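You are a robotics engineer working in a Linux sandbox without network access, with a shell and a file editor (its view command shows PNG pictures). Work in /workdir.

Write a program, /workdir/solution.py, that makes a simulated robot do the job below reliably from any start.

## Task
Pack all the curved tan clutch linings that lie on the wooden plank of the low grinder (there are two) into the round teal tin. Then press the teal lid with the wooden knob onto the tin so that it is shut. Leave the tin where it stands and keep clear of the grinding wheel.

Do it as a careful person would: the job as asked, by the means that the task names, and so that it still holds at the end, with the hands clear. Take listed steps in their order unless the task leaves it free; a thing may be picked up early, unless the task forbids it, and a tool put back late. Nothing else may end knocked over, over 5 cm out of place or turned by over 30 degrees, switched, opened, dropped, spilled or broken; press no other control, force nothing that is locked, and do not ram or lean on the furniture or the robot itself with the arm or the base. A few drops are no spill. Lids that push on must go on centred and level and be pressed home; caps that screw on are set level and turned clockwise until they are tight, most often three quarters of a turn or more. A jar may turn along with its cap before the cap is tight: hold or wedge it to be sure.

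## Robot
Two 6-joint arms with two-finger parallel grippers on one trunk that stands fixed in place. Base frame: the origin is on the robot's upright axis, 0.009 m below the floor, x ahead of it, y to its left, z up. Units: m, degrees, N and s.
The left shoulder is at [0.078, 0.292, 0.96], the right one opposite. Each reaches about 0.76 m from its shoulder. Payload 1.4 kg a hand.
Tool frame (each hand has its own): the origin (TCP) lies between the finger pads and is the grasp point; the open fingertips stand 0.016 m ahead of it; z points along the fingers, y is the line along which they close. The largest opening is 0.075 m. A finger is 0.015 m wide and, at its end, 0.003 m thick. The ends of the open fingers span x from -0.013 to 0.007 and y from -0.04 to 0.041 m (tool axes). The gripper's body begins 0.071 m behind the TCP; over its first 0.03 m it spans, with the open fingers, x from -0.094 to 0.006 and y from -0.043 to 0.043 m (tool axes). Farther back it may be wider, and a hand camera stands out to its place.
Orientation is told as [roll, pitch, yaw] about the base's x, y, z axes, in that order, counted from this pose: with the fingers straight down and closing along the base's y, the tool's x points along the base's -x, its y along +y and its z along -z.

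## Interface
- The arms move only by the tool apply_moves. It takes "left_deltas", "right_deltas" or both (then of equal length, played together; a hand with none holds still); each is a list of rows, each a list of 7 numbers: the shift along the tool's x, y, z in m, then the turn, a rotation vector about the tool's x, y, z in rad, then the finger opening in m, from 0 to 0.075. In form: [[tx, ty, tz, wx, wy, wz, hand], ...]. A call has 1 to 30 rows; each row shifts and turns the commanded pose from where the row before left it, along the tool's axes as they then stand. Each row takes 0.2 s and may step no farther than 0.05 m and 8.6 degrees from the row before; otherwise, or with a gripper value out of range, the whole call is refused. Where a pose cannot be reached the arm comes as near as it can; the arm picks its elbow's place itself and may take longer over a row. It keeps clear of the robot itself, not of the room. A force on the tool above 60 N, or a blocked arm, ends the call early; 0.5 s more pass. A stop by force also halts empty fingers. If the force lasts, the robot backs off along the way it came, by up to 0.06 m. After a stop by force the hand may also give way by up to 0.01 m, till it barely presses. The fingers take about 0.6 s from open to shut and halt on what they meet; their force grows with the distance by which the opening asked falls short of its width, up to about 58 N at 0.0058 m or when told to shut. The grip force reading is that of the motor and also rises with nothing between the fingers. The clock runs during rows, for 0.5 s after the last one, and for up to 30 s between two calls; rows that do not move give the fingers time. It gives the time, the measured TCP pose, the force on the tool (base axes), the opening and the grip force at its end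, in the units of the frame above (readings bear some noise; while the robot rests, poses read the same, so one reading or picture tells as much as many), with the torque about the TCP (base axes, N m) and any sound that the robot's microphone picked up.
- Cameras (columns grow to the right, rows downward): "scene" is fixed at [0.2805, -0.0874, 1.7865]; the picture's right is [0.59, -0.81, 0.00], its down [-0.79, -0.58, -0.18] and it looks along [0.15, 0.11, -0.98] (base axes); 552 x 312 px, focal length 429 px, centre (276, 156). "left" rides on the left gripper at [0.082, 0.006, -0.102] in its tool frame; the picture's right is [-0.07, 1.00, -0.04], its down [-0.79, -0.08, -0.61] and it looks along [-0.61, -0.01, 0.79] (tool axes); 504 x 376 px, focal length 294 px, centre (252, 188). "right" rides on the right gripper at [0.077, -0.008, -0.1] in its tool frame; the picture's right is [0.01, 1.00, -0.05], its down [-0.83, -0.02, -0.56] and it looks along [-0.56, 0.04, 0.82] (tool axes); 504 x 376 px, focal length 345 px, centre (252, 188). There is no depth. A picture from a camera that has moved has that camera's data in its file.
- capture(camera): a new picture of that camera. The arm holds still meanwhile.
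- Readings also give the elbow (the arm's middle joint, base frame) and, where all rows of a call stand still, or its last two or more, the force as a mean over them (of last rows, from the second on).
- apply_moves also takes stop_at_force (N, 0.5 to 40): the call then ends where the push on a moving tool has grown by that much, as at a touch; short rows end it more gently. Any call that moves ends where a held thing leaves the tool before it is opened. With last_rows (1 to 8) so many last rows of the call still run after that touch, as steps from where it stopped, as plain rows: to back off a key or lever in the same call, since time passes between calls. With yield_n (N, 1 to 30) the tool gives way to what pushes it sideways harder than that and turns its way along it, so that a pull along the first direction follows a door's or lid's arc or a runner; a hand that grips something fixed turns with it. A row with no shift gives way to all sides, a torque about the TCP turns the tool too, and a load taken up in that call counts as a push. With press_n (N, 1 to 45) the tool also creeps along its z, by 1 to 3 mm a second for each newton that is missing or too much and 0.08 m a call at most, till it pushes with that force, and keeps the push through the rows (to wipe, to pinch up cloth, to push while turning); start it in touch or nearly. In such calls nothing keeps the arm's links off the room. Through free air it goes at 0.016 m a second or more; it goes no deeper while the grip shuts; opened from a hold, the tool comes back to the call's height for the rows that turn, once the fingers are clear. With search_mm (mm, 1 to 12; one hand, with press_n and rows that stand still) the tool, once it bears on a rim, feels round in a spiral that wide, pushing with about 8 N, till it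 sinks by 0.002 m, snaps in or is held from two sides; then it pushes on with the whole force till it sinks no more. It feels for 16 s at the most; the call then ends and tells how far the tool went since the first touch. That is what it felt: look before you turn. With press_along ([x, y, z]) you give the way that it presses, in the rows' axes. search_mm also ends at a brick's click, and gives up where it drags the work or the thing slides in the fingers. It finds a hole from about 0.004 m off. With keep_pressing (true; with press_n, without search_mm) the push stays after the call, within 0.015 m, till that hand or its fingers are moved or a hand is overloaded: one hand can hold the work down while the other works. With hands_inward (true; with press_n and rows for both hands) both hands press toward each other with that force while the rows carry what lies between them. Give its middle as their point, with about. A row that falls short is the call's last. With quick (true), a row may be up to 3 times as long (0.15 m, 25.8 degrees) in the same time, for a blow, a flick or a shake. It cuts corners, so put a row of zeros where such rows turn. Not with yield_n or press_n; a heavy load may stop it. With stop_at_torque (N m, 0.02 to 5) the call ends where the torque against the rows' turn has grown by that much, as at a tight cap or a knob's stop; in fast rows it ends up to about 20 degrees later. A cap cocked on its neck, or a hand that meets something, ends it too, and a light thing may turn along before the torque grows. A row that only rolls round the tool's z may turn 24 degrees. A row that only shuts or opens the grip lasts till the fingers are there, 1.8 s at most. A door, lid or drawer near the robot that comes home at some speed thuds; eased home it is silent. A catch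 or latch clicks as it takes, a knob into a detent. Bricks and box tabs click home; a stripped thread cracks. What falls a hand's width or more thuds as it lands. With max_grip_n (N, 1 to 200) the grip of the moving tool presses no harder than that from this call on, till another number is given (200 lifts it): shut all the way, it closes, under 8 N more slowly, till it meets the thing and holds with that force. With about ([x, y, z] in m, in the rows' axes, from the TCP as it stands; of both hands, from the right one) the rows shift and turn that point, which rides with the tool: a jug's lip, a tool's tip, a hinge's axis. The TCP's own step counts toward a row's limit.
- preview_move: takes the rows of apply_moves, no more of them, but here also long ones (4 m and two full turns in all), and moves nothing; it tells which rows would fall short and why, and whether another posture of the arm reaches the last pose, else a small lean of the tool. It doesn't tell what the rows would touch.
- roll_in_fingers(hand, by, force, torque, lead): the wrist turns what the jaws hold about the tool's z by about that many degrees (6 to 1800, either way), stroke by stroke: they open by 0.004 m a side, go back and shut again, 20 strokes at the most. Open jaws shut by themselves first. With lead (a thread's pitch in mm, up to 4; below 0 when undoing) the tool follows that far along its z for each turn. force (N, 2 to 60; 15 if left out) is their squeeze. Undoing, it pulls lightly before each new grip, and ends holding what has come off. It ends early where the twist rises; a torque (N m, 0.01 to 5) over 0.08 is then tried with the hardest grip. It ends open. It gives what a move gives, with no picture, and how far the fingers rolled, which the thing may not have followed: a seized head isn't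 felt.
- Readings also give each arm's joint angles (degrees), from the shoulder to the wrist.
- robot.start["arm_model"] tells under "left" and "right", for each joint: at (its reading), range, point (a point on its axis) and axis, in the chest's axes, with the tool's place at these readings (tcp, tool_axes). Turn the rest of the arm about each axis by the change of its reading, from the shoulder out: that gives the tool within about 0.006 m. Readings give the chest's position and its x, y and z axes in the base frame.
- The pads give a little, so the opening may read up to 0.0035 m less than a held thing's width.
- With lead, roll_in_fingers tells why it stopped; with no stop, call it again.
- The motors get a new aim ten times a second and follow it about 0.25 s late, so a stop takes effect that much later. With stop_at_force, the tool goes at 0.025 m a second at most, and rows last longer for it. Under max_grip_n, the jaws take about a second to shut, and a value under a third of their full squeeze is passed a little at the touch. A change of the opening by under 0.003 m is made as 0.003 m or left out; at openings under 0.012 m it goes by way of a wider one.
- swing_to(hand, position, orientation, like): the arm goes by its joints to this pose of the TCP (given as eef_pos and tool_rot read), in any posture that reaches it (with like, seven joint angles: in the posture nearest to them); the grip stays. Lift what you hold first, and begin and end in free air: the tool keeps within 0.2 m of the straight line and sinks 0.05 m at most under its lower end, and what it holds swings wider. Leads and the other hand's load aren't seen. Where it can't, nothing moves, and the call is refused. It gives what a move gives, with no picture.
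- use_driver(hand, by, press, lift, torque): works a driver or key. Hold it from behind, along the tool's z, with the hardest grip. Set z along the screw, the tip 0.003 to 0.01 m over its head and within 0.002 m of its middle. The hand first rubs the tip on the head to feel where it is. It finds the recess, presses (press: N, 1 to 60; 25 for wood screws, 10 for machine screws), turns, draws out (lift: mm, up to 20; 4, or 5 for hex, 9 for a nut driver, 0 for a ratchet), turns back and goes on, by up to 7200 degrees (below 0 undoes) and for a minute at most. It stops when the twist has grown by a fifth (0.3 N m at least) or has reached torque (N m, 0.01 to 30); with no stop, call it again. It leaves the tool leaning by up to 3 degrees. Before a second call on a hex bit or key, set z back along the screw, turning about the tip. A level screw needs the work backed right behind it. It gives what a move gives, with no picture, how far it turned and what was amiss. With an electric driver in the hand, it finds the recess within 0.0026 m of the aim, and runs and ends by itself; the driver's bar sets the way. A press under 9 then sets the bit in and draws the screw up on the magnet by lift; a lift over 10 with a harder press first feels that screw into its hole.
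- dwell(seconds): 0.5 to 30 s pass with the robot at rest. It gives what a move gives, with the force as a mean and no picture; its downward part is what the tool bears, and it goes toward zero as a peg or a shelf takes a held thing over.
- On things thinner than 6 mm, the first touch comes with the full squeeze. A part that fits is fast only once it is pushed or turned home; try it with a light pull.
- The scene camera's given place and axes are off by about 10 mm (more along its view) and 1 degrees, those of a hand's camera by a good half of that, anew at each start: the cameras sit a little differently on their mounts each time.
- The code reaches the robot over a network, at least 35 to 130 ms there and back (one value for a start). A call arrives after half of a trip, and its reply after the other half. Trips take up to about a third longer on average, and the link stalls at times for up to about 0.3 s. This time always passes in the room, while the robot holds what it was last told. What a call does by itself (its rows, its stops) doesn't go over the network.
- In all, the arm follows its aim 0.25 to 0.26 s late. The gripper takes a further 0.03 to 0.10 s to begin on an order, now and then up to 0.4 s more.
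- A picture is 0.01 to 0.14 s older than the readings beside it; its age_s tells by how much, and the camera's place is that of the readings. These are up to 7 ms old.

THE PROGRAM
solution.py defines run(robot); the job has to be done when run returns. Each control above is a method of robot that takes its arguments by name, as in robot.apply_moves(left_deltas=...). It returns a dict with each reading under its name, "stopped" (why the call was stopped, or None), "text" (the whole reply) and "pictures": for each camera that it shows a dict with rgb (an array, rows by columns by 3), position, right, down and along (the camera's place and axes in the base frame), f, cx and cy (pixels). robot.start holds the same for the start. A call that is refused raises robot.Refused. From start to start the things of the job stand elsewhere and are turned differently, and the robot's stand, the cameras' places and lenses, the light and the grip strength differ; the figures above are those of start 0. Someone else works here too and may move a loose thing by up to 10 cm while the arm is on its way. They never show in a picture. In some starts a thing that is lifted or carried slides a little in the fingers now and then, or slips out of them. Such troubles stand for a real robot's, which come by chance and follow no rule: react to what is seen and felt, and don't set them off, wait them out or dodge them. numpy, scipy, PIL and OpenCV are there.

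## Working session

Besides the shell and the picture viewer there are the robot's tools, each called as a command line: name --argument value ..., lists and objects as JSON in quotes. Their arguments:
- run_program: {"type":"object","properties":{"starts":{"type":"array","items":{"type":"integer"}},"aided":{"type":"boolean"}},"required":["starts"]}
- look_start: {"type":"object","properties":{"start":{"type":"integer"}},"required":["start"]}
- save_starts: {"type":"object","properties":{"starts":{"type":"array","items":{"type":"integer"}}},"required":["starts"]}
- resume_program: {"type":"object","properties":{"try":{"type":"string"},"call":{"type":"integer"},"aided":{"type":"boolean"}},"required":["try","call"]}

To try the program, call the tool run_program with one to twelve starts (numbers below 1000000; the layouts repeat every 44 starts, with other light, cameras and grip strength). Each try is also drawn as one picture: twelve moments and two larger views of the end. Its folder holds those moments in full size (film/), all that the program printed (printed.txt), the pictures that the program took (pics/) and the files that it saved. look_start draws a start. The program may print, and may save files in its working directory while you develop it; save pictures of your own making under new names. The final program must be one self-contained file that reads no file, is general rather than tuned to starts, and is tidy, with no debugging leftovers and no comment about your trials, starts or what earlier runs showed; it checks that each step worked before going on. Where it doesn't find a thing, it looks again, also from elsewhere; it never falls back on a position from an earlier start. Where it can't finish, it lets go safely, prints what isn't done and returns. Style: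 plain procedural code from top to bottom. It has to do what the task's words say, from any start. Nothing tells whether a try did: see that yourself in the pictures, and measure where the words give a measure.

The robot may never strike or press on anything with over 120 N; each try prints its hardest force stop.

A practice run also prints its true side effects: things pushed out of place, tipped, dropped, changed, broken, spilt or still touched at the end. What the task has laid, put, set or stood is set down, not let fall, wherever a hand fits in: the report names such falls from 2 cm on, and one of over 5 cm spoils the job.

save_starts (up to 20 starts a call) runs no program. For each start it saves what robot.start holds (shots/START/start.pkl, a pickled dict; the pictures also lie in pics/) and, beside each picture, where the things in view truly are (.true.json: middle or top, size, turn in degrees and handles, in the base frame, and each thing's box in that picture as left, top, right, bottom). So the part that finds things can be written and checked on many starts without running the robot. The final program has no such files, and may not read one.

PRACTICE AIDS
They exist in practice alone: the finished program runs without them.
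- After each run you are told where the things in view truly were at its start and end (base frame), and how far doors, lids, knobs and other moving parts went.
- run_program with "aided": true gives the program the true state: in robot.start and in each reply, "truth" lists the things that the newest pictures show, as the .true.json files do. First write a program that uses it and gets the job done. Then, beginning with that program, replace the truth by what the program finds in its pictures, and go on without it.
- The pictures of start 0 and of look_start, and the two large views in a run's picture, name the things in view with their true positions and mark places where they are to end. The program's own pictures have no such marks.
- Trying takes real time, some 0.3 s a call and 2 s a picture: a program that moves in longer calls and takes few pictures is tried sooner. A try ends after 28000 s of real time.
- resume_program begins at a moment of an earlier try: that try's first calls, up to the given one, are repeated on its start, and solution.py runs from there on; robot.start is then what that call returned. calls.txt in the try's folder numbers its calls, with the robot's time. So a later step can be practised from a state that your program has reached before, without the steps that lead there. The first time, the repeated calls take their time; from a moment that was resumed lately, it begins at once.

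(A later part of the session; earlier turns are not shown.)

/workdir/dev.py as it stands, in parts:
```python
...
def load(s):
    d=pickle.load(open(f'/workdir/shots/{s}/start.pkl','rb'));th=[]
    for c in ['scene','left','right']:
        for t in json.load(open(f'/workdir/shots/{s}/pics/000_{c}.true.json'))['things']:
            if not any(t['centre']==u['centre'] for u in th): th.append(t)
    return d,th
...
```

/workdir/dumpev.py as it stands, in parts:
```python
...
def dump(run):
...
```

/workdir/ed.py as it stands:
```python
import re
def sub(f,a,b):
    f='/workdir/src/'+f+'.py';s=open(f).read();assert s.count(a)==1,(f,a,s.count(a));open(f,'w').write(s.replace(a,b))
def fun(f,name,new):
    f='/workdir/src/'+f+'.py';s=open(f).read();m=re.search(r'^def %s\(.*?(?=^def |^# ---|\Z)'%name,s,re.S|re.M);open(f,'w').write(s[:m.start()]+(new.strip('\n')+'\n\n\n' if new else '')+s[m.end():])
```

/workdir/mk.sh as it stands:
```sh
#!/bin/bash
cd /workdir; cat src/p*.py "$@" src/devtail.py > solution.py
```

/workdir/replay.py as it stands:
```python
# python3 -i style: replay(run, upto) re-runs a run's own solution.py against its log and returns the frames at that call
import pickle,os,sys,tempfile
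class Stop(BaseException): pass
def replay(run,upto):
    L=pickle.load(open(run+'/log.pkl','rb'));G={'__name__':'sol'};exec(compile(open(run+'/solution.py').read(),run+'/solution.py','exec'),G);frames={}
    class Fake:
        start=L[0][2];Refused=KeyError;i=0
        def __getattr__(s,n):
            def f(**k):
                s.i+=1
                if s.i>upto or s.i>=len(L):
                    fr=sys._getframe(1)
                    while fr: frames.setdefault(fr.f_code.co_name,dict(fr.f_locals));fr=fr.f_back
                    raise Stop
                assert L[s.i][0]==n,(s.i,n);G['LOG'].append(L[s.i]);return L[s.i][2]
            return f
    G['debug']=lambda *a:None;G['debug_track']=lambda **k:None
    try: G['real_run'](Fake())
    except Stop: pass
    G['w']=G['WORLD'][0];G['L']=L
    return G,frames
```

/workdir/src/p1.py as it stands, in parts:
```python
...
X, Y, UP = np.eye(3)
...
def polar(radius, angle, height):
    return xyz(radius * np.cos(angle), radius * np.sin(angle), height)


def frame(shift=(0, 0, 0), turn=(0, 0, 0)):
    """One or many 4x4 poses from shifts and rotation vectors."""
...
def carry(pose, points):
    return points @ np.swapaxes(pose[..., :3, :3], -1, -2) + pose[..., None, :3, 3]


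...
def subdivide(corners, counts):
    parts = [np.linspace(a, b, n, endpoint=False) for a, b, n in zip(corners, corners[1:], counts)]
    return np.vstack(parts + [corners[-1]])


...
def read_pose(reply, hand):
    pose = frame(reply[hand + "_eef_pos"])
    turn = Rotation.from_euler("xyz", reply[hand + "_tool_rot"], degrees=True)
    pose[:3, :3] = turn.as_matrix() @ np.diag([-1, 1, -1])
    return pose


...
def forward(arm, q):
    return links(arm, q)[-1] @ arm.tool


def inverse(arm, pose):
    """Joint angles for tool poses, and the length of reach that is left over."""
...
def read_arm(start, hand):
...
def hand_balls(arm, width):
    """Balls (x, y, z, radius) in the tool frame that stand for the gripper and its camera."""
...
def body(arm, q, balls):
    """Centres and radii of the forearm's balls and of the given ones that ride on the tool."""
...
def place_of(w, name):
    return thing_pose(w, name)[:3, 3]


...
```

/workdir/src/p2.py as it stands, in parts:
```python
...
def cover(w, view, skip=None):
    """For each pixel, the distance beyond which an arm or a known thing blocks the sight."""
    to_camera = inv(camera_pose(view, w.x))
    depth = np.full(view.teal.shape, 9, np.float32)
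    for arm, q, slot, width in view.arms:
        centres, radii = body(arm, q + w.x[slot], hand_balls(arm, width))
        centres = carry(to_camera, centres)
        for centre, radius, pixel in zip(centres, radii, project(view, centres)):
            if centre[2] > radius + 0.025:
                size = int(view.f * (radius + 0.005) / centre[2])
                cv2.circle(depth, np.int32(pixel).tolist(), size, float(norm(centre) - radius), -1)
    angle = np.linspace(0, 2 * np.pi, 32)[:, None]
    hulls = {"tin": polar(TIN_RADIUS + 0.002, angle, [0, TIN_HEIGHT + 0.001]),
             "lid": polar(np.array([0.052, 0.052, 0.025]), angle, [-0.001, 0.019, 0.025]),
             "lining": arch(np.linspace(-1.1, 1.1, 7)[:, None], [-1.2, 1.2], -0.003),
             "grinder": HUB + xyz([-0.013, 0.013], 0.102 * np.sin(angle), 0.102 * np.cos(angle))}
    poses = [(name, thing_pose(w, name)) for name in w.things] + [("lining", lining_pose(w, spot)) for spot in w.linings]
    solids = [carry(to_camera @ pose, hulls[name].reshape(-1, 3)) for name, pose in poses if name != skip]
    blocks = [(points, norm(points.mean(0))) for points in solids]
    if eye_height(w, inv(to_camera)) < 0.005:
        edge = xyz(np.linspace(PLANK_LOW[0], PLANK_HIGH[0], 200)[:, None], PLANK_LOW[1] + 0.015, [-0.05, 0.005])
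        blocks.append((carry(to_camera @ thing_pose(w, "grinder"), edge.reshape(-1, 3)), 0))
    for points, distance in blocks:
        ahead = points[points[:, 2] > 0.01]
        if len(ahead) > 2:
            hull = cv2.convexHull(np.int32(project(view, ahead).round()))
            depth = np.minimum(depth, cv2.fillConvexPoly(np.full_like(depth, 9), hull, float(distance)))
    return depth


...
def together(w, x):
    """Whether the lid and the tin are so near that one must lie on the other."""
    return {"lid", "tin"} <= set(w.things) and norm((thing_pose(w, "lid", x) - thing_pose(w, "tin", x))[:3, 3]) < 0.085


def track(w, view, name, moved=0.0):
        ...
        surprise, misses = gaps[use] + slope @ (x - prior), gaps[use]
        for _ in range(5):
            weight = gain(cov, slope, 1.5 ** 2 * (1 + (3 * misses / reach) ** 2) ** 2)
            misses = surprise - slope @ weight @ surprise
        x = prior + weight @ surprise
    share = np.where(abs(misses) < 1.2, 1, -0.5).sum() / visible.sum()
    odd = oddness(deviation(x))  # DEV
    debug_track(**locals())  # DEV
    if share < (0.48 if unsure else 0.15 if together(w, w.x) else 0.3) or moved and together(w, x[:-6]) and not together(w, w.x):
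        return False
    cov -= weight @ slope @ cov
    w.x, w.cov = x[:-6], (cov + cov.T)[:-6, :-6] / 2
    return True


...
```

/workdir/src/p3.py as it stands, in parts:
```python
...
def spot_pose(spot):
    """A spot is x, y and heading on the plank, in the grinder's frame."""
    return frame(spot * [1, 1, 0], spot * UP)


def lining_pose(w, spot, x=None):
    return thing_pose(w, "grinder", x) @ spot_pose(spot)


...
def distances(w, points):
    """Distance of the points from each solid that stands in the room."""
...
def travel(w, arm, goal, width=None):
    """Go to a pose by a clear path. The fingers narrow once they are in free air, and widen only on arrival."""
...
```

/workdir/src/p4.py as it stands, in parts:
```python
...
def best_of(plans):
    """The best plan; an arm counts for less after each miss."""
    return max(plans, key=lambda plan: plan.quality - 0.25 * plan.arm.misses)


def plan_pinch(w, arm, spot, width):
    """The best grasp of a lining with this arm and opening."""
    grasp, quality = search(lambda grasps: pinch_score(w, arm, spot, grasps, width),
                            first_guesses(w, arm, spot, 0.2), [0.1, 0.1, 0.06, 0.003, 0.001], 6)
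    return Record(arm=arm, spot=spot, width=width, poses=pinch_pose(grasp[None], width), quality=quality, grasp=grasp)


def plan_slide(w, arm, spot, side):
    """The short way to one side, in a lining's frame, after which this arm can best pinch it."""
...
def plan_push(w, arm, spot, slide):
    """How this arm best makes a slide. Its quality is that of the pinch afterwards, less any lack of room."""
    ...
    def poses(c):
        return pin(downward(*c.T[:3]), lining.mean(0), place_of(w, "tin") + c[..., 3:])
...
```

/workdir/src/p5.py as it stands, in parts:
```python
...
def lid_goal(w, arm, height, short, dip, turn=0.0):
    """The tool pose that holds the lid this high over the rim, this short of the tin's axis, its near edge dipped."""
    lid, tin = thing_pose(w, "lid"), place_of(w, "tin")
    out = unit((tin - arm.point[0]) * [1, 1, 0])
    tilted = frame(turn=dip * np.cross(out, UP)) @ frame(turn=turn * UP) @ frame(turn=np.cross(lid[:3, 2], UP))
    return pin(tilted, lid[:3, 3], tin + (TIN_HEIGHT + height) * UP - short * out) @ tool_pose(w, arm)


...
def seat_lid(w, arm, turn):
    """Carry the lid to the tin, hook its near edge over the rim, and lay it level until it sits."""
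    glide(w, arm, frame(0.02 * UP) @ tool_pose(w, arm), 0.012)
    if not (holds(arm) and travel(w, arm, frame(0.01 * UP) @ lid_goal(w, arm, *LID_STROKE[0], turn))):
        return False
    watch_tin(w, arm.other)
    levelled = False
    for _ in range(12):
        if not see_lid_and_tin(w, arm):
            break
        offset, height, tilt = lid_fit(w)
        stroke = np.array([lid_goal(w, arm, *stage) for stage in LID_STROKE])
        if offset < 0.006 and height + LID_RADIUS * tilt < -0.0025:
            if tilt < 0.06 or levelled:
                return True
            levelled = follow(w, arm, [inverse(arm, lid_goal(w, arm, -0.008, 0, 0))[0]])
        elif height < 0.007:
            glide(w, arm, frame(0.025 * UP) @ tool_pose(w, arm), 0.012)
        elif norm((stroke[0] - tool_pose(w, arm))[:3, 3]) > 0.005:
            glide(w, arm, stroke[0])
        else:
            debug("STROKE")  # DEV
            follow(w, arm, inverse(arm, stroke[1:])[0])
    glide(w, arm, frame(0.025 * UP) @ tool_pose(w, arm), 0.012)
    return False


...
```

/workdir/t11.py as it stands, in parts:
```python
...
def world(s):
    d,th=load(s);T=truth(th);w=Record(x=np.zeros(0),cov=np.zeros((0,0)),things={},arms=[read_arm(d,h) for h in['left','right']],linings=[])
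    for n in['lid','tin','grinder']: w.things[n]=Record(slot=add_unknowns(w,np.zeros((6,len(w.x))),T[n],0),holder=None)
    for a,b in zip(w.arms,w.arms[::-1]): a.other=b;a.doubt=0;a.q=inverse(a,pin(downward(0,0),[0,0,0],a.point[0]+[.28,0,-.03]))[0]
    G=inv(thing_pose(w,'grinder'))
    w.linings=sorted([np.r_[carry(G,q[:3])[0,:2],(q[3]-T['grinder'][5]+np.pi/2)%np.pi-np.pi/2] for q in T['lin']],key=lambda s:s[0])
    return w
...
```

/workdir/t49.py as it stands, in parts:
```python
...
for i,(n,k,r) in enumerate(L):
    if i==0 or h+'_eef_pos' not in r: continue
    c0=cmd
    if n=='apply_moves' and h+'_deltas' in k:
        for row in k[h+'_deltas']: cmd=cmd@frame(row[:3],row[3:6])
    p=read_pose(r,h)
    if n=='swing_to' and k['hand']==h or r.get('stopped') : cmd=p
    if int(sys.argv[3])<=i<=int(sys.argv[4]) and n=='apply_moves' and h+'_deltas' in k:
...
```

```bash
cd /workdir && export OMP_NUM_THREADS=1 && cat > t50.py <<'EOF'
import sys,numpy as np,pickle
from replay import replay
c=int(sys.argv[2]);G,F=replay('runs/'+sys.argv[1],c-1);globals().update({k:v for k,v in G.items() if k[0]!='_'})
np.set_printoptions(precision=1,suppress=True,linewidth=200)
f=F['follow'];arm=f['arm']
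for a,b in zip(f['path'],f['read']): print('true',(forward(arm,a)-forward(arm,f['path'][0]))[:3,3]*1000,'read',(forward(arm,b)-forward(arm,f['read'][0]))[:3,3]*1000,np.degrees(b))
print(np.degrees(f['leads']));print(np.degrees(np.array(f['aims'])))
for q,s in list(zip(arm.postures,arm.slots)): print(np.degrees(q),np.degrees(w.x[s]))
EOF
python3 t50.py 041_start8861 130 > o0.txt & grep -h -A14 "knob width" runs/0{36,39,40,41}*/dbg.txt | awk '/knob width/{k=1} /fit/&&k{print;k=0}' | sed 's/.*fit//; s/tilt.*//; s/  */ /g' | tr '\n' ' '; wait; cat o0.txt
```

```text
 [-6.4 4.4 20.9]   [-2.9 -0.4 23.9]   [-2.5 3.8 24.3]   [-11. 4. 18.6]   [-12.3 -3.7 23.7]   [-3.4 4.7 20. ]   [-4.6 5.7 20.7]   [-9.5 4.7 17.7]   [-12.2 5.1 25.4]   [-2.9 1.5 25.4]   [-8.3 3.6 21.4]   [-1.5 5.7 26.2]   [-2.3 4.1 24. ]   [-5. 3.8 17. ]   [-8.9 2. 20.2]   [-9.3 4. 16.6]   [-7.2 5.8 22.9]   [-8.1 4.1 21.2]   [-6.8 -5.1 21.1]   [-6.3 6.7 20.3]   [-4.9 3.7 25.4]   [-5.4 2.2 23.3]   [-5.8 6.1 21.5]   [-5. 1.9 23.1]   [-4.7 1.5 23.7]   [-7.8 5.7 19.1]   [-6.2 2.8 24.3]   [-7.3 5.6 22. ]   [-9.9 2.7 19.2]   [-2.1 4.7 24.1]   [-3.7 4.4 24.4]   [-2.4 6.8 23.2]   [-2.9 6.8 21.8]   [-3.9 4.3 22.4]   [-6. 4.5 21.8]   [-6.9 5.5 18.5]   [-6.1 7. 19.7]   [-13.2 13.9 21. ]   [-4.3 5.6 22.4]   [-2.8 4.9 19.4]   [ 8.5 7.3 41.1]   [ 8.5 0.8 38.8]   [-3.4 5.6 23.2]   [-7.6 6.6 19.8]  true [0. 0. 0.] read [0. 0. 0.] [ 35.5  74.8  97.8 -61.6  92.8   1.6]
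true [  1.3   3.5 -11.5] read [ 4.3  1.6 -6. ] [ 35.   76.6  96.2 -62.4  92.3   1.5]
true [  1.3   3.5 -16.5] read [ 5.5  1.  -9. ] [ 34.9  77.5  95.4 -62.6  92.3   1.5]
true [  4.5   1.1 -18.5] read [  8.9  -1.4 -11.3] [ 34.9  78.2  93.8 -61.8  92.3   1.5]
true [  8.9  -2.  -20.4] read [ 12.9  -4.4 -14.9] [ 35.   79.   91.5 -59.6  92.3   1.5]
true [  9.7  -2.5 -23. ] read [ 12.8  -4.8 -21.6] [ 35.   78.7  89.8 -54.3  92.2   1.5]
true [ 10.1  -2.8 -25.7] read [ 13.3  -5.5 -26.3] [ 35.   78.6  88.2 -50.2  92.2   1.5]
[[-0.1 -1.3 -0.5 -1.3 -0.2 -0.3]
 [ 0.1  0.4  0.4 -0.3  0.3  0.2]]
[[ 34.8  77.   95.7 -63.7  92.1   1.6]
 [ 34.8  77.9  94.9 -63.9  92.1   1.6]
 [ 34.8  78.6  93.3 -62.1  92.1   1.6]
 [ 34.8  79.4  91.1 -59.9  92.    1.6]
 [ 34.8  79.3  90.5 -58.1  92.    1.6]
 [ 34.8  77.5  89.9 -56.4  92.    1.7]
 [ 34.9  77.4  89.4 -54.6  92.    1.7]
 [ 34.9  77.4  88.5 -52.5  92.    1.7]
 [ 34.9  77.4  87.7 -50.4  92.    1.7]]
[24.7 19.8 93.  42.4 75.5 -5.6] [ 0.4  1.8 -3.7  7.1 -1.  -1.8]
[ 43.8  13.6 105.9  30.7  90.7  12.1] [ 0.4  1.8 -3.6  7.2 -1.2 -1.7]
[  0.1  12.3 108.5  54.5  91.    0.3] [ 0.5  1.7 -3.6  7.2 -1.1 -1.7]
[ 25.1  86.7  60.5 -34.5  82.5  -2.9] [ 0.8  1.1 -3.8  7.8 -1.4 -1.5]
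[ 25.   95.4  51.1 -33.9  82.3  -2.9] [ 0.8  1.1 -3.6  7.9 -1.4 -1.5]
[ 24.2 101.3  46.7 -35.9  81.7  -3.6] [ 1.1  1.1 -3.5  7.9 -1.5 -1.5]
[ 24.  101.6  46.6 -36.6  82.   -3.4] [ 1.1  1.1 -3.5  7.9 -1.5 -1.5]
[ 34.6  78.5  98.7 -69.7  91.    1. ] [ 0.9  3.3 -3.5  8.6 -1.5 -1.4]
[ -0.4  12.2 112.6  50.   91.    1.8] [ 0.5  1.7 -3.6  7.2 -1.1 -1.7]
[ 24.2  83.4  64.8 -33.5  83.   -4.3] [ 0.8  1.1 -3.8  7.8 -1.4 -1.5]
[ 24.3  90.6  58.5 -34.2  83.8  -4.3] [ 0.9  1.1 -3.8  7.8 -1.4 -1.5]
[ 23.9 100.   45.8 -30.5  82.9  -4.2] [ 1.   1.2 -3.5  7.9 -1.5 -1.5]
[ 23.9 100.   45.9 -30.5  83.   -4.1] [ 1.   1.2 -3.5  7.9 -1.5 -1.5]
[ 34.5  70.3 101.4 -63.1  91.3   1.3] [ 0.6  1.3 -4.1  8.  -1.4 -1.5]
[ 36.1  73.3  98.7 -61.3  93.6   0.9] [ 0.6  1.1 -4.1  8.  -1.4 -1.4]
[ 36.6  74.1  98.1 -61.   94.2   1.4] [ 0.6  1.  -4.1  8.  -1.4 -1.5]
[ 35.5  74.8  97.8 -61.6  92.8   1.6] [ 0.8  1.1 -4.2  8.  -1.5 -1.4]
```

```bash
cd /workdir && export OMP_NUM_THREADS=1 && python3 t50.py 041_start8861 79 | grep -v "^ \[\|^\[\["; awk -F'[][ ]' '$2>=72 && $2<=80' runs/041_start8861/dbg.txt | cut -c1-100
```

```text
true [0. 0. 0.] read [0. 0. 0.] [ 24.2  97.2  53.3 -38.9  82.   -3.4]
true [-0.  -0.  -0.1] read [-0.  -0.  -0.1] [ 24.2  97.2  53.3 -38.9  82.   -3.4]
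true [5.8 1.7 3.5] read [5.8 2.  3.6] [ 23.8  97.3  51.7 -37.4  81.7  -3.6]
true [-23.8 -25.4  95.1] read [-25.7 -27.1  94.9] [ 28.   76.   77.2 -43.5  85.2  -1.8]
true [-117.6  -32.5   58.1] read [-120.5  -36.1   57.4] [ 34.7  77.   98.6 -69.8  91.    1.2]
[24.7 19.8 93.  42.4 75.5 -5.6] [ 0.5  0.2  0.5  4.  -0.8 -1.1]
[ 43.8  13.6 105.9  30.7  90.7  12.1] [ 0.5  0.3  0.5  4.  -1.  -1. ]
[  0.1  12.3 108.5  54.5  91.    0.3] [ 0.5  0.2  0.5  4.  -0.9 -1.1]
[ 25.1  86.7  60.5 -34.5  82.5  -2.9] [ 0.6  0.3  0.5  4.2 -0.9 -1. ]
[ 25.   95.4  51.1 -33.9  82.3  -2.9] [ 0.6  0.3  0.5  4.2 -0.9 -1.1]
[ 24.2 101.3  46.7 -35.9  81.7  -3.6] [ 1.   0.3  0.5  4.2 -1.  -1. ]
[ 24.  101.6  46.6 -36.6  82.   -3.4] [ 1.   0.3  0.5  4.2 -1.  -1. ]
[72 t=135] look left ['lid'] hand shift [-0.3 -2.6  3.3] lid:0.76/44/0.29
[72 t=135]   glide [ -4.4   9.6 -31.2] 0.6
[73 t=137]   glide [-1.2 -0.7 -1.4] 0.1
[74 t=137] look left ['lid'] hand shift [-3.2 -3.1 -1.6] lid:0.78/39/0.26
[74 t=137]   glide [ 1.5  2.9 -0.4] 0.4
[75 t=138]   glide [-1.6 -0.4 -1.5] 0.4
[76 t=139]   glide [-0.9  0.5 -0.8] 0.4
[77 t=140] knob width 0.0205
[77 t=140]   glide [ 0.  0. 20.] 0.0
[78 t=141]   glide [ 2.7 -2.   6. ] 0.2
[78 t=141] route 2 1 enough 2.0 got 2.0 ends 2.4 2.5
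[79 t=147] route 1 1 enough 2.0 got 4.5 ends 9.5 4.5
```

```bash
cd /workdir && export OMP_NUM_THREADS=1 && cat > t51.py <<'EOF'
from dev import *
if not os.path.exists('moves.pkl'):
    D=[]
    for f in sorted(glob.glob('runs/039*/log.pkl')+glob.glob('runs/04[01]*/log.pkl')):
        L=pickle.load(open(f,'rb'))
        for h in('left','right'):
            arm=read_arm(L[0][2],h);cmd=prev=read_pose(L[0][2],h);E=[]
            for i,(n,k,r) in enumerate(L):
                if i==0 or h+'_eef_pos' not in r: continue
                C=[cmd]
                if n=='apply_moves' and h+'_deltas' in k:
                    for row in k[h+'_deltas']: cmd=cmd@frame(row[:3],row[3:6]);C.append(cmd)
                p=read_pose(r,h)
                if n=='swing_to' and k['hand']==h or r.get('stopped'): cmd=p
                elif len(C)>5 and len(C)!=9: E.append((inverse(arm,prev)[0],inverse(arm,np.array(C))[0],inverse(arm,p)[0]))
                prev=p
            if len(E)>4: D.append(E)
    pickle.dump(D,open('moves.pkl','wb'))
D=pickle.load(open('moves.pkl','rb'));np.set_printoptions(precision=3)
for al in(1,.9,.8,.7,.6,.5,.4,.3):
    R=[]
    for E in D:
        le=np.array([c[-1]-q for _,c,q in E]);lo,hi=np.percentile(le,[12,88],axis=0)
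        for q0,c,q1 in E:
            q=q0.copy();a=1-(1-al)**.5
            for t in subdivide(c,[2]*len(c))[1:]: e=t-q;q=q+a*(e-e.clip(lo,hi))
            e=c[-1]-q;q=q+e-e.clip(lo,hi);R.append(q-q1)
    R=np.degrees(R);print(al,R.std(0),(abs(R)>.7).sum(0),len(R))
EOF
python3 t51.py
```

```text
1 [0.145 0.307 0.354 0.422 0.192 0.19 ] [  0  46  68 118   0   3] 1222
0.9 [0.144 0.306 0.354 0.417 0.193 0.19 ] [  0  46  68 112   0   3] 1222
0.8 [0.144 0.304 0.353 0.419 0.193 0.19 ] [  0  46  68 114   1   3] 1222
0.7 [0.143 0.303 0.354 0.421 0.193 0.19 ] [  0  45  68 118   1   3] 1222
0.6 [0.143 0.304 0.354 0.424 0.193 0.19 ] [  0  47  68 119   1   3] 1222
0.5 [0.143 0.311 0.356 0.428 0.193 0.19 ] [  0  49  70 124   1   3] 1222
0.4 [0.144 0.326 0.36  0.431 0.193 0.19 ] [  0  60  72 126   1   3] 1222
0.3 [0.146 0.361 0.363 0.432 0.194 0.191] [  0  81  73 128   1   3] 1222
```

```bash
cd /workdir && export OMP_NUM_THREADS=1 && cat dumpev.py ev.sh evq.py; cat ev.py; ls evs 2>/dev/null | wc -l; ls
```

```text
# dump the filter's events of some runs
import pickle,os,sys,numpy as np
class Stop(BaseException): pass
def dump(run):
    L=pickle.load(open(run+'/log.pkl','rb'));G={'__name__':'sol'};exec(compile(open(run+'/solution.py').read(),run+'/solution.py','exec'),G);S=[]
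    class Fake:
        start=L[0][2];Refused=KeyError;i=0
        def __getattr__(s,n):
            def f(**k):
                s.i+=1
                if s.i>=len(L) or L[s.i][0]!=n: raise Stop
                G['LOG'].append(L[s.i]);return L[s.i][2]
            return f
    G['debug']=lambda *a:None;G['debug_track']=lambda **k:None;G['print']=lambda *a:None;F=Fake()
    def hook(n,extra):
        old=G[n]
        def f(w,*a):
            if w is G['WORLD'][0]:
                if not S: w.robot=None;S.append(pickle.dumps(w));w.robot=F
                S.append((n,F.i,[(x.q,x.width) for x in w.arms],[s.copy() for s in w.linings],extra(w,*a)))
            r=old(w,*a)
            if n=='look': r.i=F.i
            return r
        G[n]=f
    hook('look',lambda w,a:(a.hand,L[F.i+1][2]['pictures'][a.hand]))
    hook('loosen',lambda w,*a:(a,'lid' in w.things and w.things['lid'].holder and w.things['lid'].holder.hand))
    hook('release_lid',lambda w,a:(a.hand,G['holds'](a)))
    hook('sight_lining',lambda w,v,s:s.copy())
    hook('find_linings',lambda w,V,c:([v.i for v in V],c))
    try: G['real_run'](F)
    except Stop: pass
    os.makedirs('events',exist_ok=True);pickle.dump(S,open('events/'+os.path.basename(run)+'.pkl','wb'));print(run,len(S),end='; ')
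for r in sys.argv[1:]: dump(r)
#!/bin/bash
export OMP_NUM_THREADS=1; F=(events/*.pkl); A=(); B=(); for k in ${!F[@]}; do ((k%2)) && A+=(${F[k]}) || B+=(${F[k]}); done
python3 evalf.py $1a "$2" ${A[@]} & python3 evalf.py $1b "$2" ${B[@]}; wait; python3 evs.py $1
import pickle,sys,numpy as np
O={**pickle.load(open(f'ev_{sys.argv[1]}a.pkl','rb')),**pickle.load(open(f'ev_{sys.argv[1]}b.pkl','rb'))}
for a in sys.argv[2:]:
    k,lo,hi=a.split(':');r=O[k[:3]+'_start'+k[3:]]
    for l in r['looks']:
        if int(lo)<=l[0]<=int(hi): print(k,l[0],l[1][0],sorted(l[2]),' '.join(f'{t[0][:3]}:{t[2]:.2f}/{t[4]}/{t[3]:.1f}' for t in l[3]),round(l[4]*1000),[t for i,t in r['txt'] if i+1==l[0] and t[0]!='c' or i==l[0] and t[0]=='c'])
print([k for k,r in O.items() if len(r['lin'])<2])
for n in('tin','grinder','lid'): print(n,sorted(float(t.split()[-1]) for r in O.values() for i,t in r['txt'] if t.startswith('discover '+n)))
0
align.py
align2.py
br.sh
common.py
dev.py
dumpev.py
dumproutes.py
e.py
e1.py
e2.py
e3.py
e4.py
e5.py
e_.py
ed.py
err1.py
err2.py
err3.py
err4.py
err5.py
ev.sh
ev_new.txt
ev_newa.pkl
ev_newb.pkl
ev_old.txt
ev_olda.pkl
ev_oldb.pkl
evalf.py
events
evq.py
evs.py
exp
feas.py
fr.py
g.jpg
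g.png
g1.py
grid.py
kin.py
leads.pkl
mk.sh
mkres.py
mkt.py
mont.py
mounts.pkl
moves.pkl
o0.txt
o1.txt
o2.txt
o3.txt
p2_before.py
picks.py
pics
plan.py
replay.py
routes
runs
scenes.pkl
sfm.py
sh.sh
shots
snap.py
snaps
solution.py
src
src_old1
src_old2
src_old3
src_old4
src_old5
src_old6
start0
state.py
state_x.py
t1.py
t10.py
t11.py
t12.py
t13.py
t14.py
t15.py
t16.py
t17.py
t18.py
t19.py
t2.py
t20.py
t21.py
t22.py
t23.py
t24.py
t25.py
t26.py
t27.py
t28.py
t29.py
t3.py
t30.py
t31.py
t32.py
t33.py
t34.py
t35.py
t36.py
t37.py
t38.py
t39.py
t4.py
t40.py
t41.py
t42.py
t43.py
t44.py
t45.py
t46.py
t47.py
t48.py
t49.py
t5.py
t50.py
t51.py
t6.py
t7.py
t8.py
t9.py
tab.py
tab2.py
tail_x.py
top.py
tracked.pkl
view
views.pkl
wheelturn.pycat: ev.py: No such file or directory
```

```bash
cd /workdir && export OMP_NUM_THREADS=1 && cat > e6.py <<'EOF'
from ed import *
sub('p2','''    solids = [carry(to_camera @ pose, hulls[name].reshape(-1, 3)) for name, pose in poses if name != skip]
    blocks = [(points, norm(points.mean(0))) for points in solids]
''','''    solids = [(name, carry(to_camera @ pose, hulls[name].reshape(-1, 3))) for name, pose in poses if name != skip]
    blocks = [(points, norm(points.mean(0)) - (0.06 if name == "lid" else 0)) for name, points in solids]
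''')
sub('p2','or moved and together(w, x[:-6])','or unsure and together(w, x[:-6])')
sub('p5','travel(w, arm, frame(0.01 * UP) @ lid_goal(','travel(w, arm, frame(0.02 * UP) @ lid_goal(')
EOF
python3 e6.py; ls events | wc -l; (python3 dumpev.py runs/041_start8861 & python3 dumpev.py runs/041_start8810; wait); cat evs.py; cat ev_new.txt | head -5
```

```text
36
runs/041_start8810 68; runs/041_start8861 211; import pickle,sys,numpy as np
np.set_printoptions(precision=1,suppress=True,linewidth=200)
O={**pickle.load(open(f'ev_{sys.argv[1]}a.pkl','rb')),**pickle.load(open(f'ev_{sys.argv[1]}b.pkl','rb'))};P=lambda v:np.percentile(v,[50,90,98,100])
print('spot err',P([e*1000 for r in O.values() for e in r['lin']]),sum(len(r['lin']) for r in O.values()))
print('close off',P([float(t.split()[-1]) for r in O.values() for i,t in r['txt'] if t[0]=='c']))
F=np.array([r['fit'][-1][1] for k,r in O.items() if r['fit'] and '4580' not in k]);print('final offset',P(F[:,0]*1000),'height',np.percentile(F[:,1]*1000,[0,10,50,90,100]),'tilt',P(np.degrees(F[:,2])))
print('shift',P([l[4]*1000 for r in O.values() for l in r['looks'][3:]]),[(k,l[0],round(l[4]*1000)) for k,r in O.items() for l in r['looks'][3:] if l[4]>.012])
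for n in('tin','lid','grinder'):
    A=[(k,l) for k,r in O.items() for l in r['looks'] if any(t[0]==n for t in l[3])];print(n,len(A),'failed',[(k[:3]+k[9:],l[0]) for k,l in A if n not in l[2]])
print('second',[(k[:3]+k[9:],i,t.split()[-1]) for k,r in O.items() for i,t in r['txt'] if t[0]=='s'])
print('odd',P([t[3] for r in O.values() for l in r['looks'] for t in l[3] if t[2]>.3]),[(k[:3]+k[9:],l[0],t[0],round(float(t[2]),2),round(float(t[3]),1)) for k,r in O.items() for l in r['looks'] for t in l[3] if t[2]>.15 and t[3]>5])
spot err [1.4 2.3 2.8 4.1] 68
close off [ 0.9  3.9 17.7 19.9]
final offset [1.1 2.2 4.4 6.3] height [-14.5 -14.2 -13.7 -12.8 -11.3] tilt [1.  1.8 2.8 3.7]
shift [ 1.4  4.3  8.6 31.4] [('032_start4895', 74, 16), ('032_start4985', 18, 13), ('032_start4985', 39, 14), ('032_start4985', 88, 31), ('033_start5165', 14, 18), ('036_start5840', 16, 25), ('032_start4760', 19, 16), ('036_start6065', 16, 24)]
tin 823 failed [('0324445', 7), ('0324985', 31), ('0324985', 36), ('0365255', 12), ('0366020', 7), ('0324490', 7), ('0324760', 7), ('0365795', 7)]
```

```bash
cd /workdir && tail -4 ev_new.txt | cut -c1-600; ./ev.sh n2 "" | tee ev_n2.txt | cut -c1-700; python3 evq.py n2 0418861:81:91 0418810:7:21 | cut -c1-260
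```

```text
lid 797 failed [('0365750', 72), ('0324580', 71), ('0324580', 82), ('0324580', 84), ('0324580', 92), ('0364580', 97), ('0364580', 102), ('0364580', 105), ('0364580', 113), ('0364580', 126), ('0364580', 132), ('0364580', 140), ('0364580', 150), ('0364580', 152), ('0364580', 157), ('0364580', 160), ('0366065', 23), ('0366065', 73)]
grinder 374 failed []
second [('0324715', 61, 'grinder'), ('0324895', 11, 'grinder'), ('0324985', 59, 'tin'), ('0335075', 11, 'grinder'), ('0365255', 11, 'grinder'), ('0334580', 48, 'tin'), ('0364580', 11, 'grinder'), ('0365795', 16, 'grinder')]
odd [0.6 1.1 1.7 4.9] []
spot err [1.4 2.3 2.8 4.1] 74
close off [0.3 1.5 5.1 6.1]
final offset [1.  1.9 2.2 2.5] height [-14.3 -14.  -13.5 -12.8 -12.1] tilt [1.  1.6 1.9 2. ]
shift [ 1.3  3.9  7.8 23.9] [('032_start4895', 74, 16), ('033_start5165', 14, 18), ('032_start4760', 19, 16), ('036_start6065', 16, 24)]
tin 925 failed []
lid 913 failed [('0418861', 174), ('0418861', 179), ('0418861', 182), ('0418861', 210), ('0418861', 257), ('0366065', 23), ('0366065', 73)]
grinder 415 failed []
second [('0324895', 11, 'grinder'), ('0335075', 11, 'grinder'), ('0365075', 11, 'grinder'), ('0418861', 199, 'lid'), ('0418861', 222, 'tin'), ('0364580', 11, 'grinder'), ('0364580', 33, 'grinder'), ('0365930', 39, 'grinder')]
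odd [0.6 1.1 1.7 4.3] []
0418861 81 l ['lid'] lid:0.37/49/1.5 2 []
0418861 82 r ['lid', 'tin'] tin:0.78/56/0.4 lid:0.49/54/1.6 3 []
0418861 84 l ['lid'] lid:0.36/49/0.3 0 []
0418861 85 r ['lid', 'tin'] tin:0.87/56/0.7 lid:0.35/59/0.9 3 []
0418861 87 l ['lid'] lid:0.42/49/0.2 0 []
0418861 88 r ['grinder', 'lid', 'tin'] gri:0.78/40/0.6 tin:0.92/48/0.5 lid:0.65/41/1.3 2 []
0418861 90 l ['lid'] lid:0.40/50/0.2 0 []
0418861 91 r ['lid', 'tin'] tin:0.83/49/0.4 lid:0.54/54/1.0 1 []
0418810 7 l ['grinder', 'lid', 'tin'] lid:1.00/66/1.8 tin:0.58/58/0.9 gri:0.75/40/0.1 13 ['discover tin 0.46', 'discover grinder 0.65']
0418810 9 l ['grinder', 'lid', 'tin'] gri:0.80/40/0.3 tin:0.69/64/0.6 lid:1.00/55/0.4 rim:0.97/40/0.6 2 []
0418810 12 r ['grinder', 'lid', 'tin'] gri:0.97/40/0.6 tin:0.67/64/1.0 lid:1.00/61/0.4 8 []
0418810 14 r ['grinder', 'lid', 'tin'] gri:0.87/30/0.1 tin:0.66/64/0.2 lid:0.91/47/0.4 rim:1.00/40/0.6 1 []
0418810 17 r ['tin'] tin:0.71/45/0.4 rim:0.93/21/0.4 2 ['close look 0.26 of 0.67 off 3.6 odd 1.1']
0418810 19 r ['tin'] tin:0.79/40/0.3 1 ['close look 0.28 of 0.79 off 3.3 odd 1.0']
0418810 21 r ['tin'] tin:0.83/36/0.3 1 ['close look 0.36 of 0.79 off 3.0 odd 1.0']
['036_start5255']
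tin [0.27, 0.28, 0.29, 0.29, 0.29, 0.3, 0.43, 0.46, 0.46, 0.47, 0.53, 0.54, 0.55, 0.56, 0.57, 0.57, 0.57, 0.58, 0.58, 0.58, 0.58, 0.59, 0.59, 0.59, 0.59, 0.6, 0.61, 0.61, 0.61, 0.61, 0.61, 0.61, 0.62, 0.62, 0.62, 0.63, 0.63, 0.63, 0.64, 0.64, 0.64, 0.65, 0.65,
grinder [0.52, 0.59, 0.62, 0.65, 0.67, 0.67, 0.67, 0.69, 0.69, 0.69, 0.71, 0.73, 0.73, 0.75, 0.76, 0.81, 0.81, 0.81, 0.82, 0.85, 0.86, 0.87, 0.87, 0.87, 0.87, 0.87, 0.88, 0.88, 0.88, 0.89, 0.89, 0.91, 0.91, 0.92, 0.92, 0.92, 0.92, 0.93]
lid [-0.0, 0.0, -0.0, 0.24, 0.3, 0.3, 0.31, 0.31, 0.32, 0.32, 0.33, 0.33, 0.36, 0.38, 0.39, 0.39, 0.39, 0.39, 0.4, 0.41, 0.41, 0.42, 0.44, 0.45, 0.48, 0.48, 0.48, 0.49, 0.49, 0.51, 0.52, 0.53, 0.54, 0.62, 0.89]
```

```bash
cd /workdir && export OMP_NUM_THREADS=1 && cat t11.py | head -20; cat > t52.py <<'EOF'
from t11 import *
w=world(25);print(place_of(w,'tin'),place_of(w,'grinder'))
for x in map(int,sys.argv[1:]):
    for y in(20,40,60,80):
        row=f'{x} {y}:'
        for a in(-60,-40,-20,0,20,45):
            sp=np.array([x/1e3,y/1e3,np.radians(a)]);w.linings=[sp];p=best_of(plan_pinch(w,ar,sp,.034) for ar in w.arms)
            row+=f" {a}:{p.quality:5.2f}{p.arm.hand[0]}{np.degrees(p.grasp[1]):2.0f}"
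        print(row)
EOF
python3 t52.py -35 -45 > o0.txt & python3 t52.py -55 -65 > o1.txt; wait; cat o0.txt o1.txt
```

```text
from dev import *
def world(s):
    d,th=load(s);T=truth(th);w=Record(x=np.zeros(0),cov=np.zeros((0,0)),things={},arms=[read_arm(d,h) for h in['left','right']],linings=[])
    for n in['lid','tin','grinder']: w.things[n]=Record(slot=add_unknowns(w,np.zeros((6,len(w.x))),T[n],0),holder=None)
    for a,b in zip(w.arms,w.arms[::-1]): a.other=b;a.doubt=0;a.q=inverse(a,pin(downward(0,0),[0,0,0],a.point[0]+[.28,0,-.03]))[0]
    G=inv(thing_pose(w,'grinder'))
    w.linings=sorted([np.r_[carry(G,q[:3])[0,:2],(q[3]-T['grinder'][5]+np.pi/2)%np.pi-np.pi/2] for q in T['lin']],key=lambda s:s[0])
    return w
if __name__=='__main__':
  for s in STARTS[int(sys.argv[1])::2]:
    w=world(s);row='';t=time.time()
    for spot in w.linings:
        r=[(*plan_pinch(w,a,spot,wd),a,wd) for a in w.arms for wd in(.036,.046,.058)];g,q,a,wd=max(r,key=lambda r:r[1])
        C,rad=body(a,inverse(a,pinch_pose(w,spot,g,wd))[0],hand_balls(a,wd));D={k[:3]:int((v-rad).min()*1000) for k,v in distances(w,C).items()}
        row+=f" | ({spot[0]*1000:4.0f},{spot[1]*1000:4.0f},{np.degrees(spot[2]):4.0f}) {a.hand[0]} {wd} q={q:5.2f} psi{(np.degrees(g[0])+90)%180-90:4.0f} th{np.degrees(g[1]):4.0f} ro{np.degrees(g[2]):4.0f} s{g[3]*1000:3.0f} w{D['gri']:3d} t{D['tin']:3d} l{D['lin']:2d}"
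    print(f'{s:2d}',row,round(time.time()-t))
[ 0.489 -0.046  0.551] [ 0.54  -0.173  0.551]
-35 20: -60:-2.48r72 -40:-1.86l54 -20:-1.45l53 0:-1.38l55 20:-1.29r55 45:-0.66r71
-35 40: -60:-2.68r33 -40:-2.36l56 -20:-1.82l56 0:-1.66l55 20:-1.55r54 45:-1.72r57
-35 60: -60:-1.87r41 -40:-2.56r22 -20:-1.91l52 0:-1.42l50 20:-1.19r54 45:-1.03r53
-35 80: -60:-1.42r47 -40:-2.44r32 -20:-2.10l55 0:-1.44l52 20:-1.29r52 45:-0.64r53
-45 20: -60:-1.99r70 -40:-1.61l54 -20:-1.20l54 0:-1.12l54 20:-1.09r53 45:-0.80r70
-45 40: -60:-1.65r19 -40:-1.70r15 -20:-1.55l50 0:-1.25l53 20:-1.15r51 45:-1.19r43
-45 60: -60:-1.16r29 -40:-1.74r21 -20:-1.41l50 0:-0.99l50 20:-0.82r48 45:-0.54r44
-45 80: -60:-0.97r44 -40:-1.76r30 -20:-1.55l51 0:-1.09l51 20:-1.00l51 45:-0.24r50
[ 0.489 -0.046  0.551] [ 0.54  -0.173  0.551]
-55 20: -60:-1.56r 8 -40:-1.48l51 -20:-1.09l50 0:-0.95r52 20:-0.96r52 45:-1.06r67
-55 40: -60:-0.86r16 -40:-1.17r16 -20:-1.38l53 0:-1.00l47 20:-0.81r45 45:-0.72r42
-55 60: -60:-0.64r22 -40:-1.10r21 -20:-1.26l50 0:-0.78l47 20:-0.56r45 45:-0.30r41
-55 80: -60:-0.66r41 -40:-1.28r31 -20:-1.45l50 0:-0.97l51 20:-0.88l52 45:-0.13r45
-65 20: -60:-1.49r11 -40:-1.61l48 -20:-1.10l50 0:-0.96r49 20:-0.96r48 45:-1.31r50
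-65 40: -60:-0.79r16 -40:-1.13r15 -20:-1.36l50 0:-0.89l48 20:-0.70r36 45:-0.54r40
-65 60: -60:-0.49r23 -40:-0.93r21 -20:-1.27l48 0:-0.68l47 20:-0.35r45 45:-0.05r41
-65 80: -60:-0.41r26 -40:-0.98r31 -20:-1.44l50 0:-0.96r48 20:-0.84r45 45:-0.34r47
```

```bash
cd /workdir && export OMP_NUM_THREADS=1 && cat > t53.py <<'EOF'
from t11 import *
np.set_printoptions(precision=3)
w=world(25);sp=w.linings[1];w.linings=[sp]
def gaps(a,P,wd):
    C,rad=body(a,inverse(a,P)[0],hand_balls(a,wd));return {k[:3]:int((v-rad).min()*1000) for k,v in distances(w,C).items()}
if sys.argv[1]=='0':
  for side in(-1,1):
    for a in w.arms:
        s=plan_slide(w,a,sp,side);print('slide',side,a.hand,s.way,round(s.quality,2))
  for d in(.02,.035):
    for ang in(-.4,0):
        way=polar(d,-np.pi/2+ang,0)
        for a in w.arms:
            u=plan_push(w,a,sp,Record(way=way,quality=0));P=lining_pose(w,sp)@u.poses;T=spot_pose(sp)@u.poses[0]
            print(d,ang,a.hand,round(u.quality,2),u.outcome,gaps(a,P,0),'tip',carry(u.poses[0],.016*UP)[0],'z',T[:3,2])
else:
  for x,y,h in((-50,55,-60),(-60,55,-60),(-65,55,-60),(-55,55,-45),(-55,65,-75),(-45,65,-75),(-55,65,-90),(-45,65,-90),(-35,65,-90)):
    s=np.array([x/1e3,y/1e3,np.radians(h)]);w.linings=[s]
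    p=best_of(plan_pinch(w,a,s,.032) for a in w.arms);print(x,y,h,p.arm.hand,round(p.quality,2),np.degrees(p.grasp[:3]).round(),gaps(p.arm,lining_pose(w,s)@p.poses,.032))
EOF
python3 t53.py 0 > o0.txt & python3 t53.py 1 > o1.txt; wait; cat o0.txt o1.txt
```

```text
slide -1 left [ 0.016 -0.04   0.   ] -3.2
slide -1 right [ 0.001 -0.034  0.   ] -0.73
slide 1 left [ 0.003 -0.017  0.   ] -5.1
slide 1 right [-0.004 -0.011  0.   ] -1.57
0.02 -0.4 left -7.51 [-0.051  0.059 -1.054] {'gri': 9, 'pla': 5, 'lid': 0, 'tin': -3, 'lin': -3} tip [-0.023  0.018  0.01 ] z [ 0.792 -0.005 -0.61 ]
0.02 -0.4 right -1.34 [-0.051  0.059 -1.054] {'gri': 10, 'pla': 6, 'lid': 19, 'tin': -1, 'lin': -6} tip [-0.015  0.028  0.01 ] z [ 0.555  0.491 -0.672]
0.02 0 left -10.33 [-0.048  0.051 -1.054] {'gri': 9, 'pla': 5, 'lid': 20, 'tin': -2, 'lin': -5} tip [0.012 0.022 0.007] z [ 0.508  0.398 -0.764]
0.02 0 right -1.18 [-0.048  0.051 -1.054] {'gri': 10, 'pla': 6, 'lid': 25, 'tin': 0, 'lin': -6} tip [-0.016  0.027  0.01 ] z [ 0.556  0.476 -0.682]
0.035 -0.4 left -11.23 [-0.066  0.057 -1.054] {'gri': 7, 'pla': 5, 'lid': 16, 'tin': -7, 'lin': -7} tip [0.01  0.023 0.008] z [ 0.507  0.471 -0.722]
0.035 -0.4 right -1.76 [-0.066  0.057 -1.054] {'gri': 9, 'pla': 6, 'lid': 9, 'tin': -2, 'lin': -6} tip [-0.013  0.029  0.01 ] z [ 0.56   0.451 -0.694]
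0.035 0 left -11.61 [-0.061  0.044 -1.054] {'gri': 10, 'pla': 5, 'lid': 9, 'tin': -6, 'lin': -7} tip [-0.014  0.026  0.008] z [ 0.471  0.485 -0.737]
0.035 0 right -1.78 [-0.061  0.044 -1.054] {'gri': 9, 'pla': 6, 'lid': 18, 'tin': -2, 'lin': -6} tip [-0.019  0.026  0.01 ] z [ 0.517  0.458 -0.722]
-50 55 -60 right -0.92 [154.  22. -12.] {'gri': 7, 'pla': 2, 'lid': 10, 'tin': -1, 'lin': 1}
-60 55 -60 right -0.53 [165.  20. -10.] {'gri': 7, 'pla': 2, 'lid': 10, 'tin': -2, 'lin': 2}
-65 55 -60 right -0.47 [165.  20.  -7.] {'gri': 8, 'pla': 2, 'lid': 11, 'tin': -3, 'lin': 3}
-55 55 -45 right -0.91 [151.  19. -11.] {'gri': 7, 'pla': 2, 'lid': 12, 'tin': -1, 'lin': 0}
-55 65 -75 right -0.25 [160.  25. -10.] {'gri': 10, 'pla': 2, 'lid': 3, 'tin': 3, 'lin': 2}
-45 65 -75 right -0.65 [154.  29. -11.] {'gri': 9, 'pla': 2, 'lid': 5, 'tin': 7, 'lin': 1}
-55 65 -90 right -0.13 [171.  27.  -9.] {'gri': 10, 'pla': 2, 'lid': 2, 'tin': 5, 'lin': 4}
-45 65 -90 right -0.57 [166.  43.  -9.] {'gri': 5, 'pla': 2, 'lid': 10, 'tin': -1, 'lin': 3}
-35 65 -90 right -1.06 [162.  45. -13.] {'gri': 4, 'pla': 2, 'lid': 15, 'tin': 0, 'lin': 2}
```

```bash
cd /workdir && ./mk.sh
```

```text
(no output)
```

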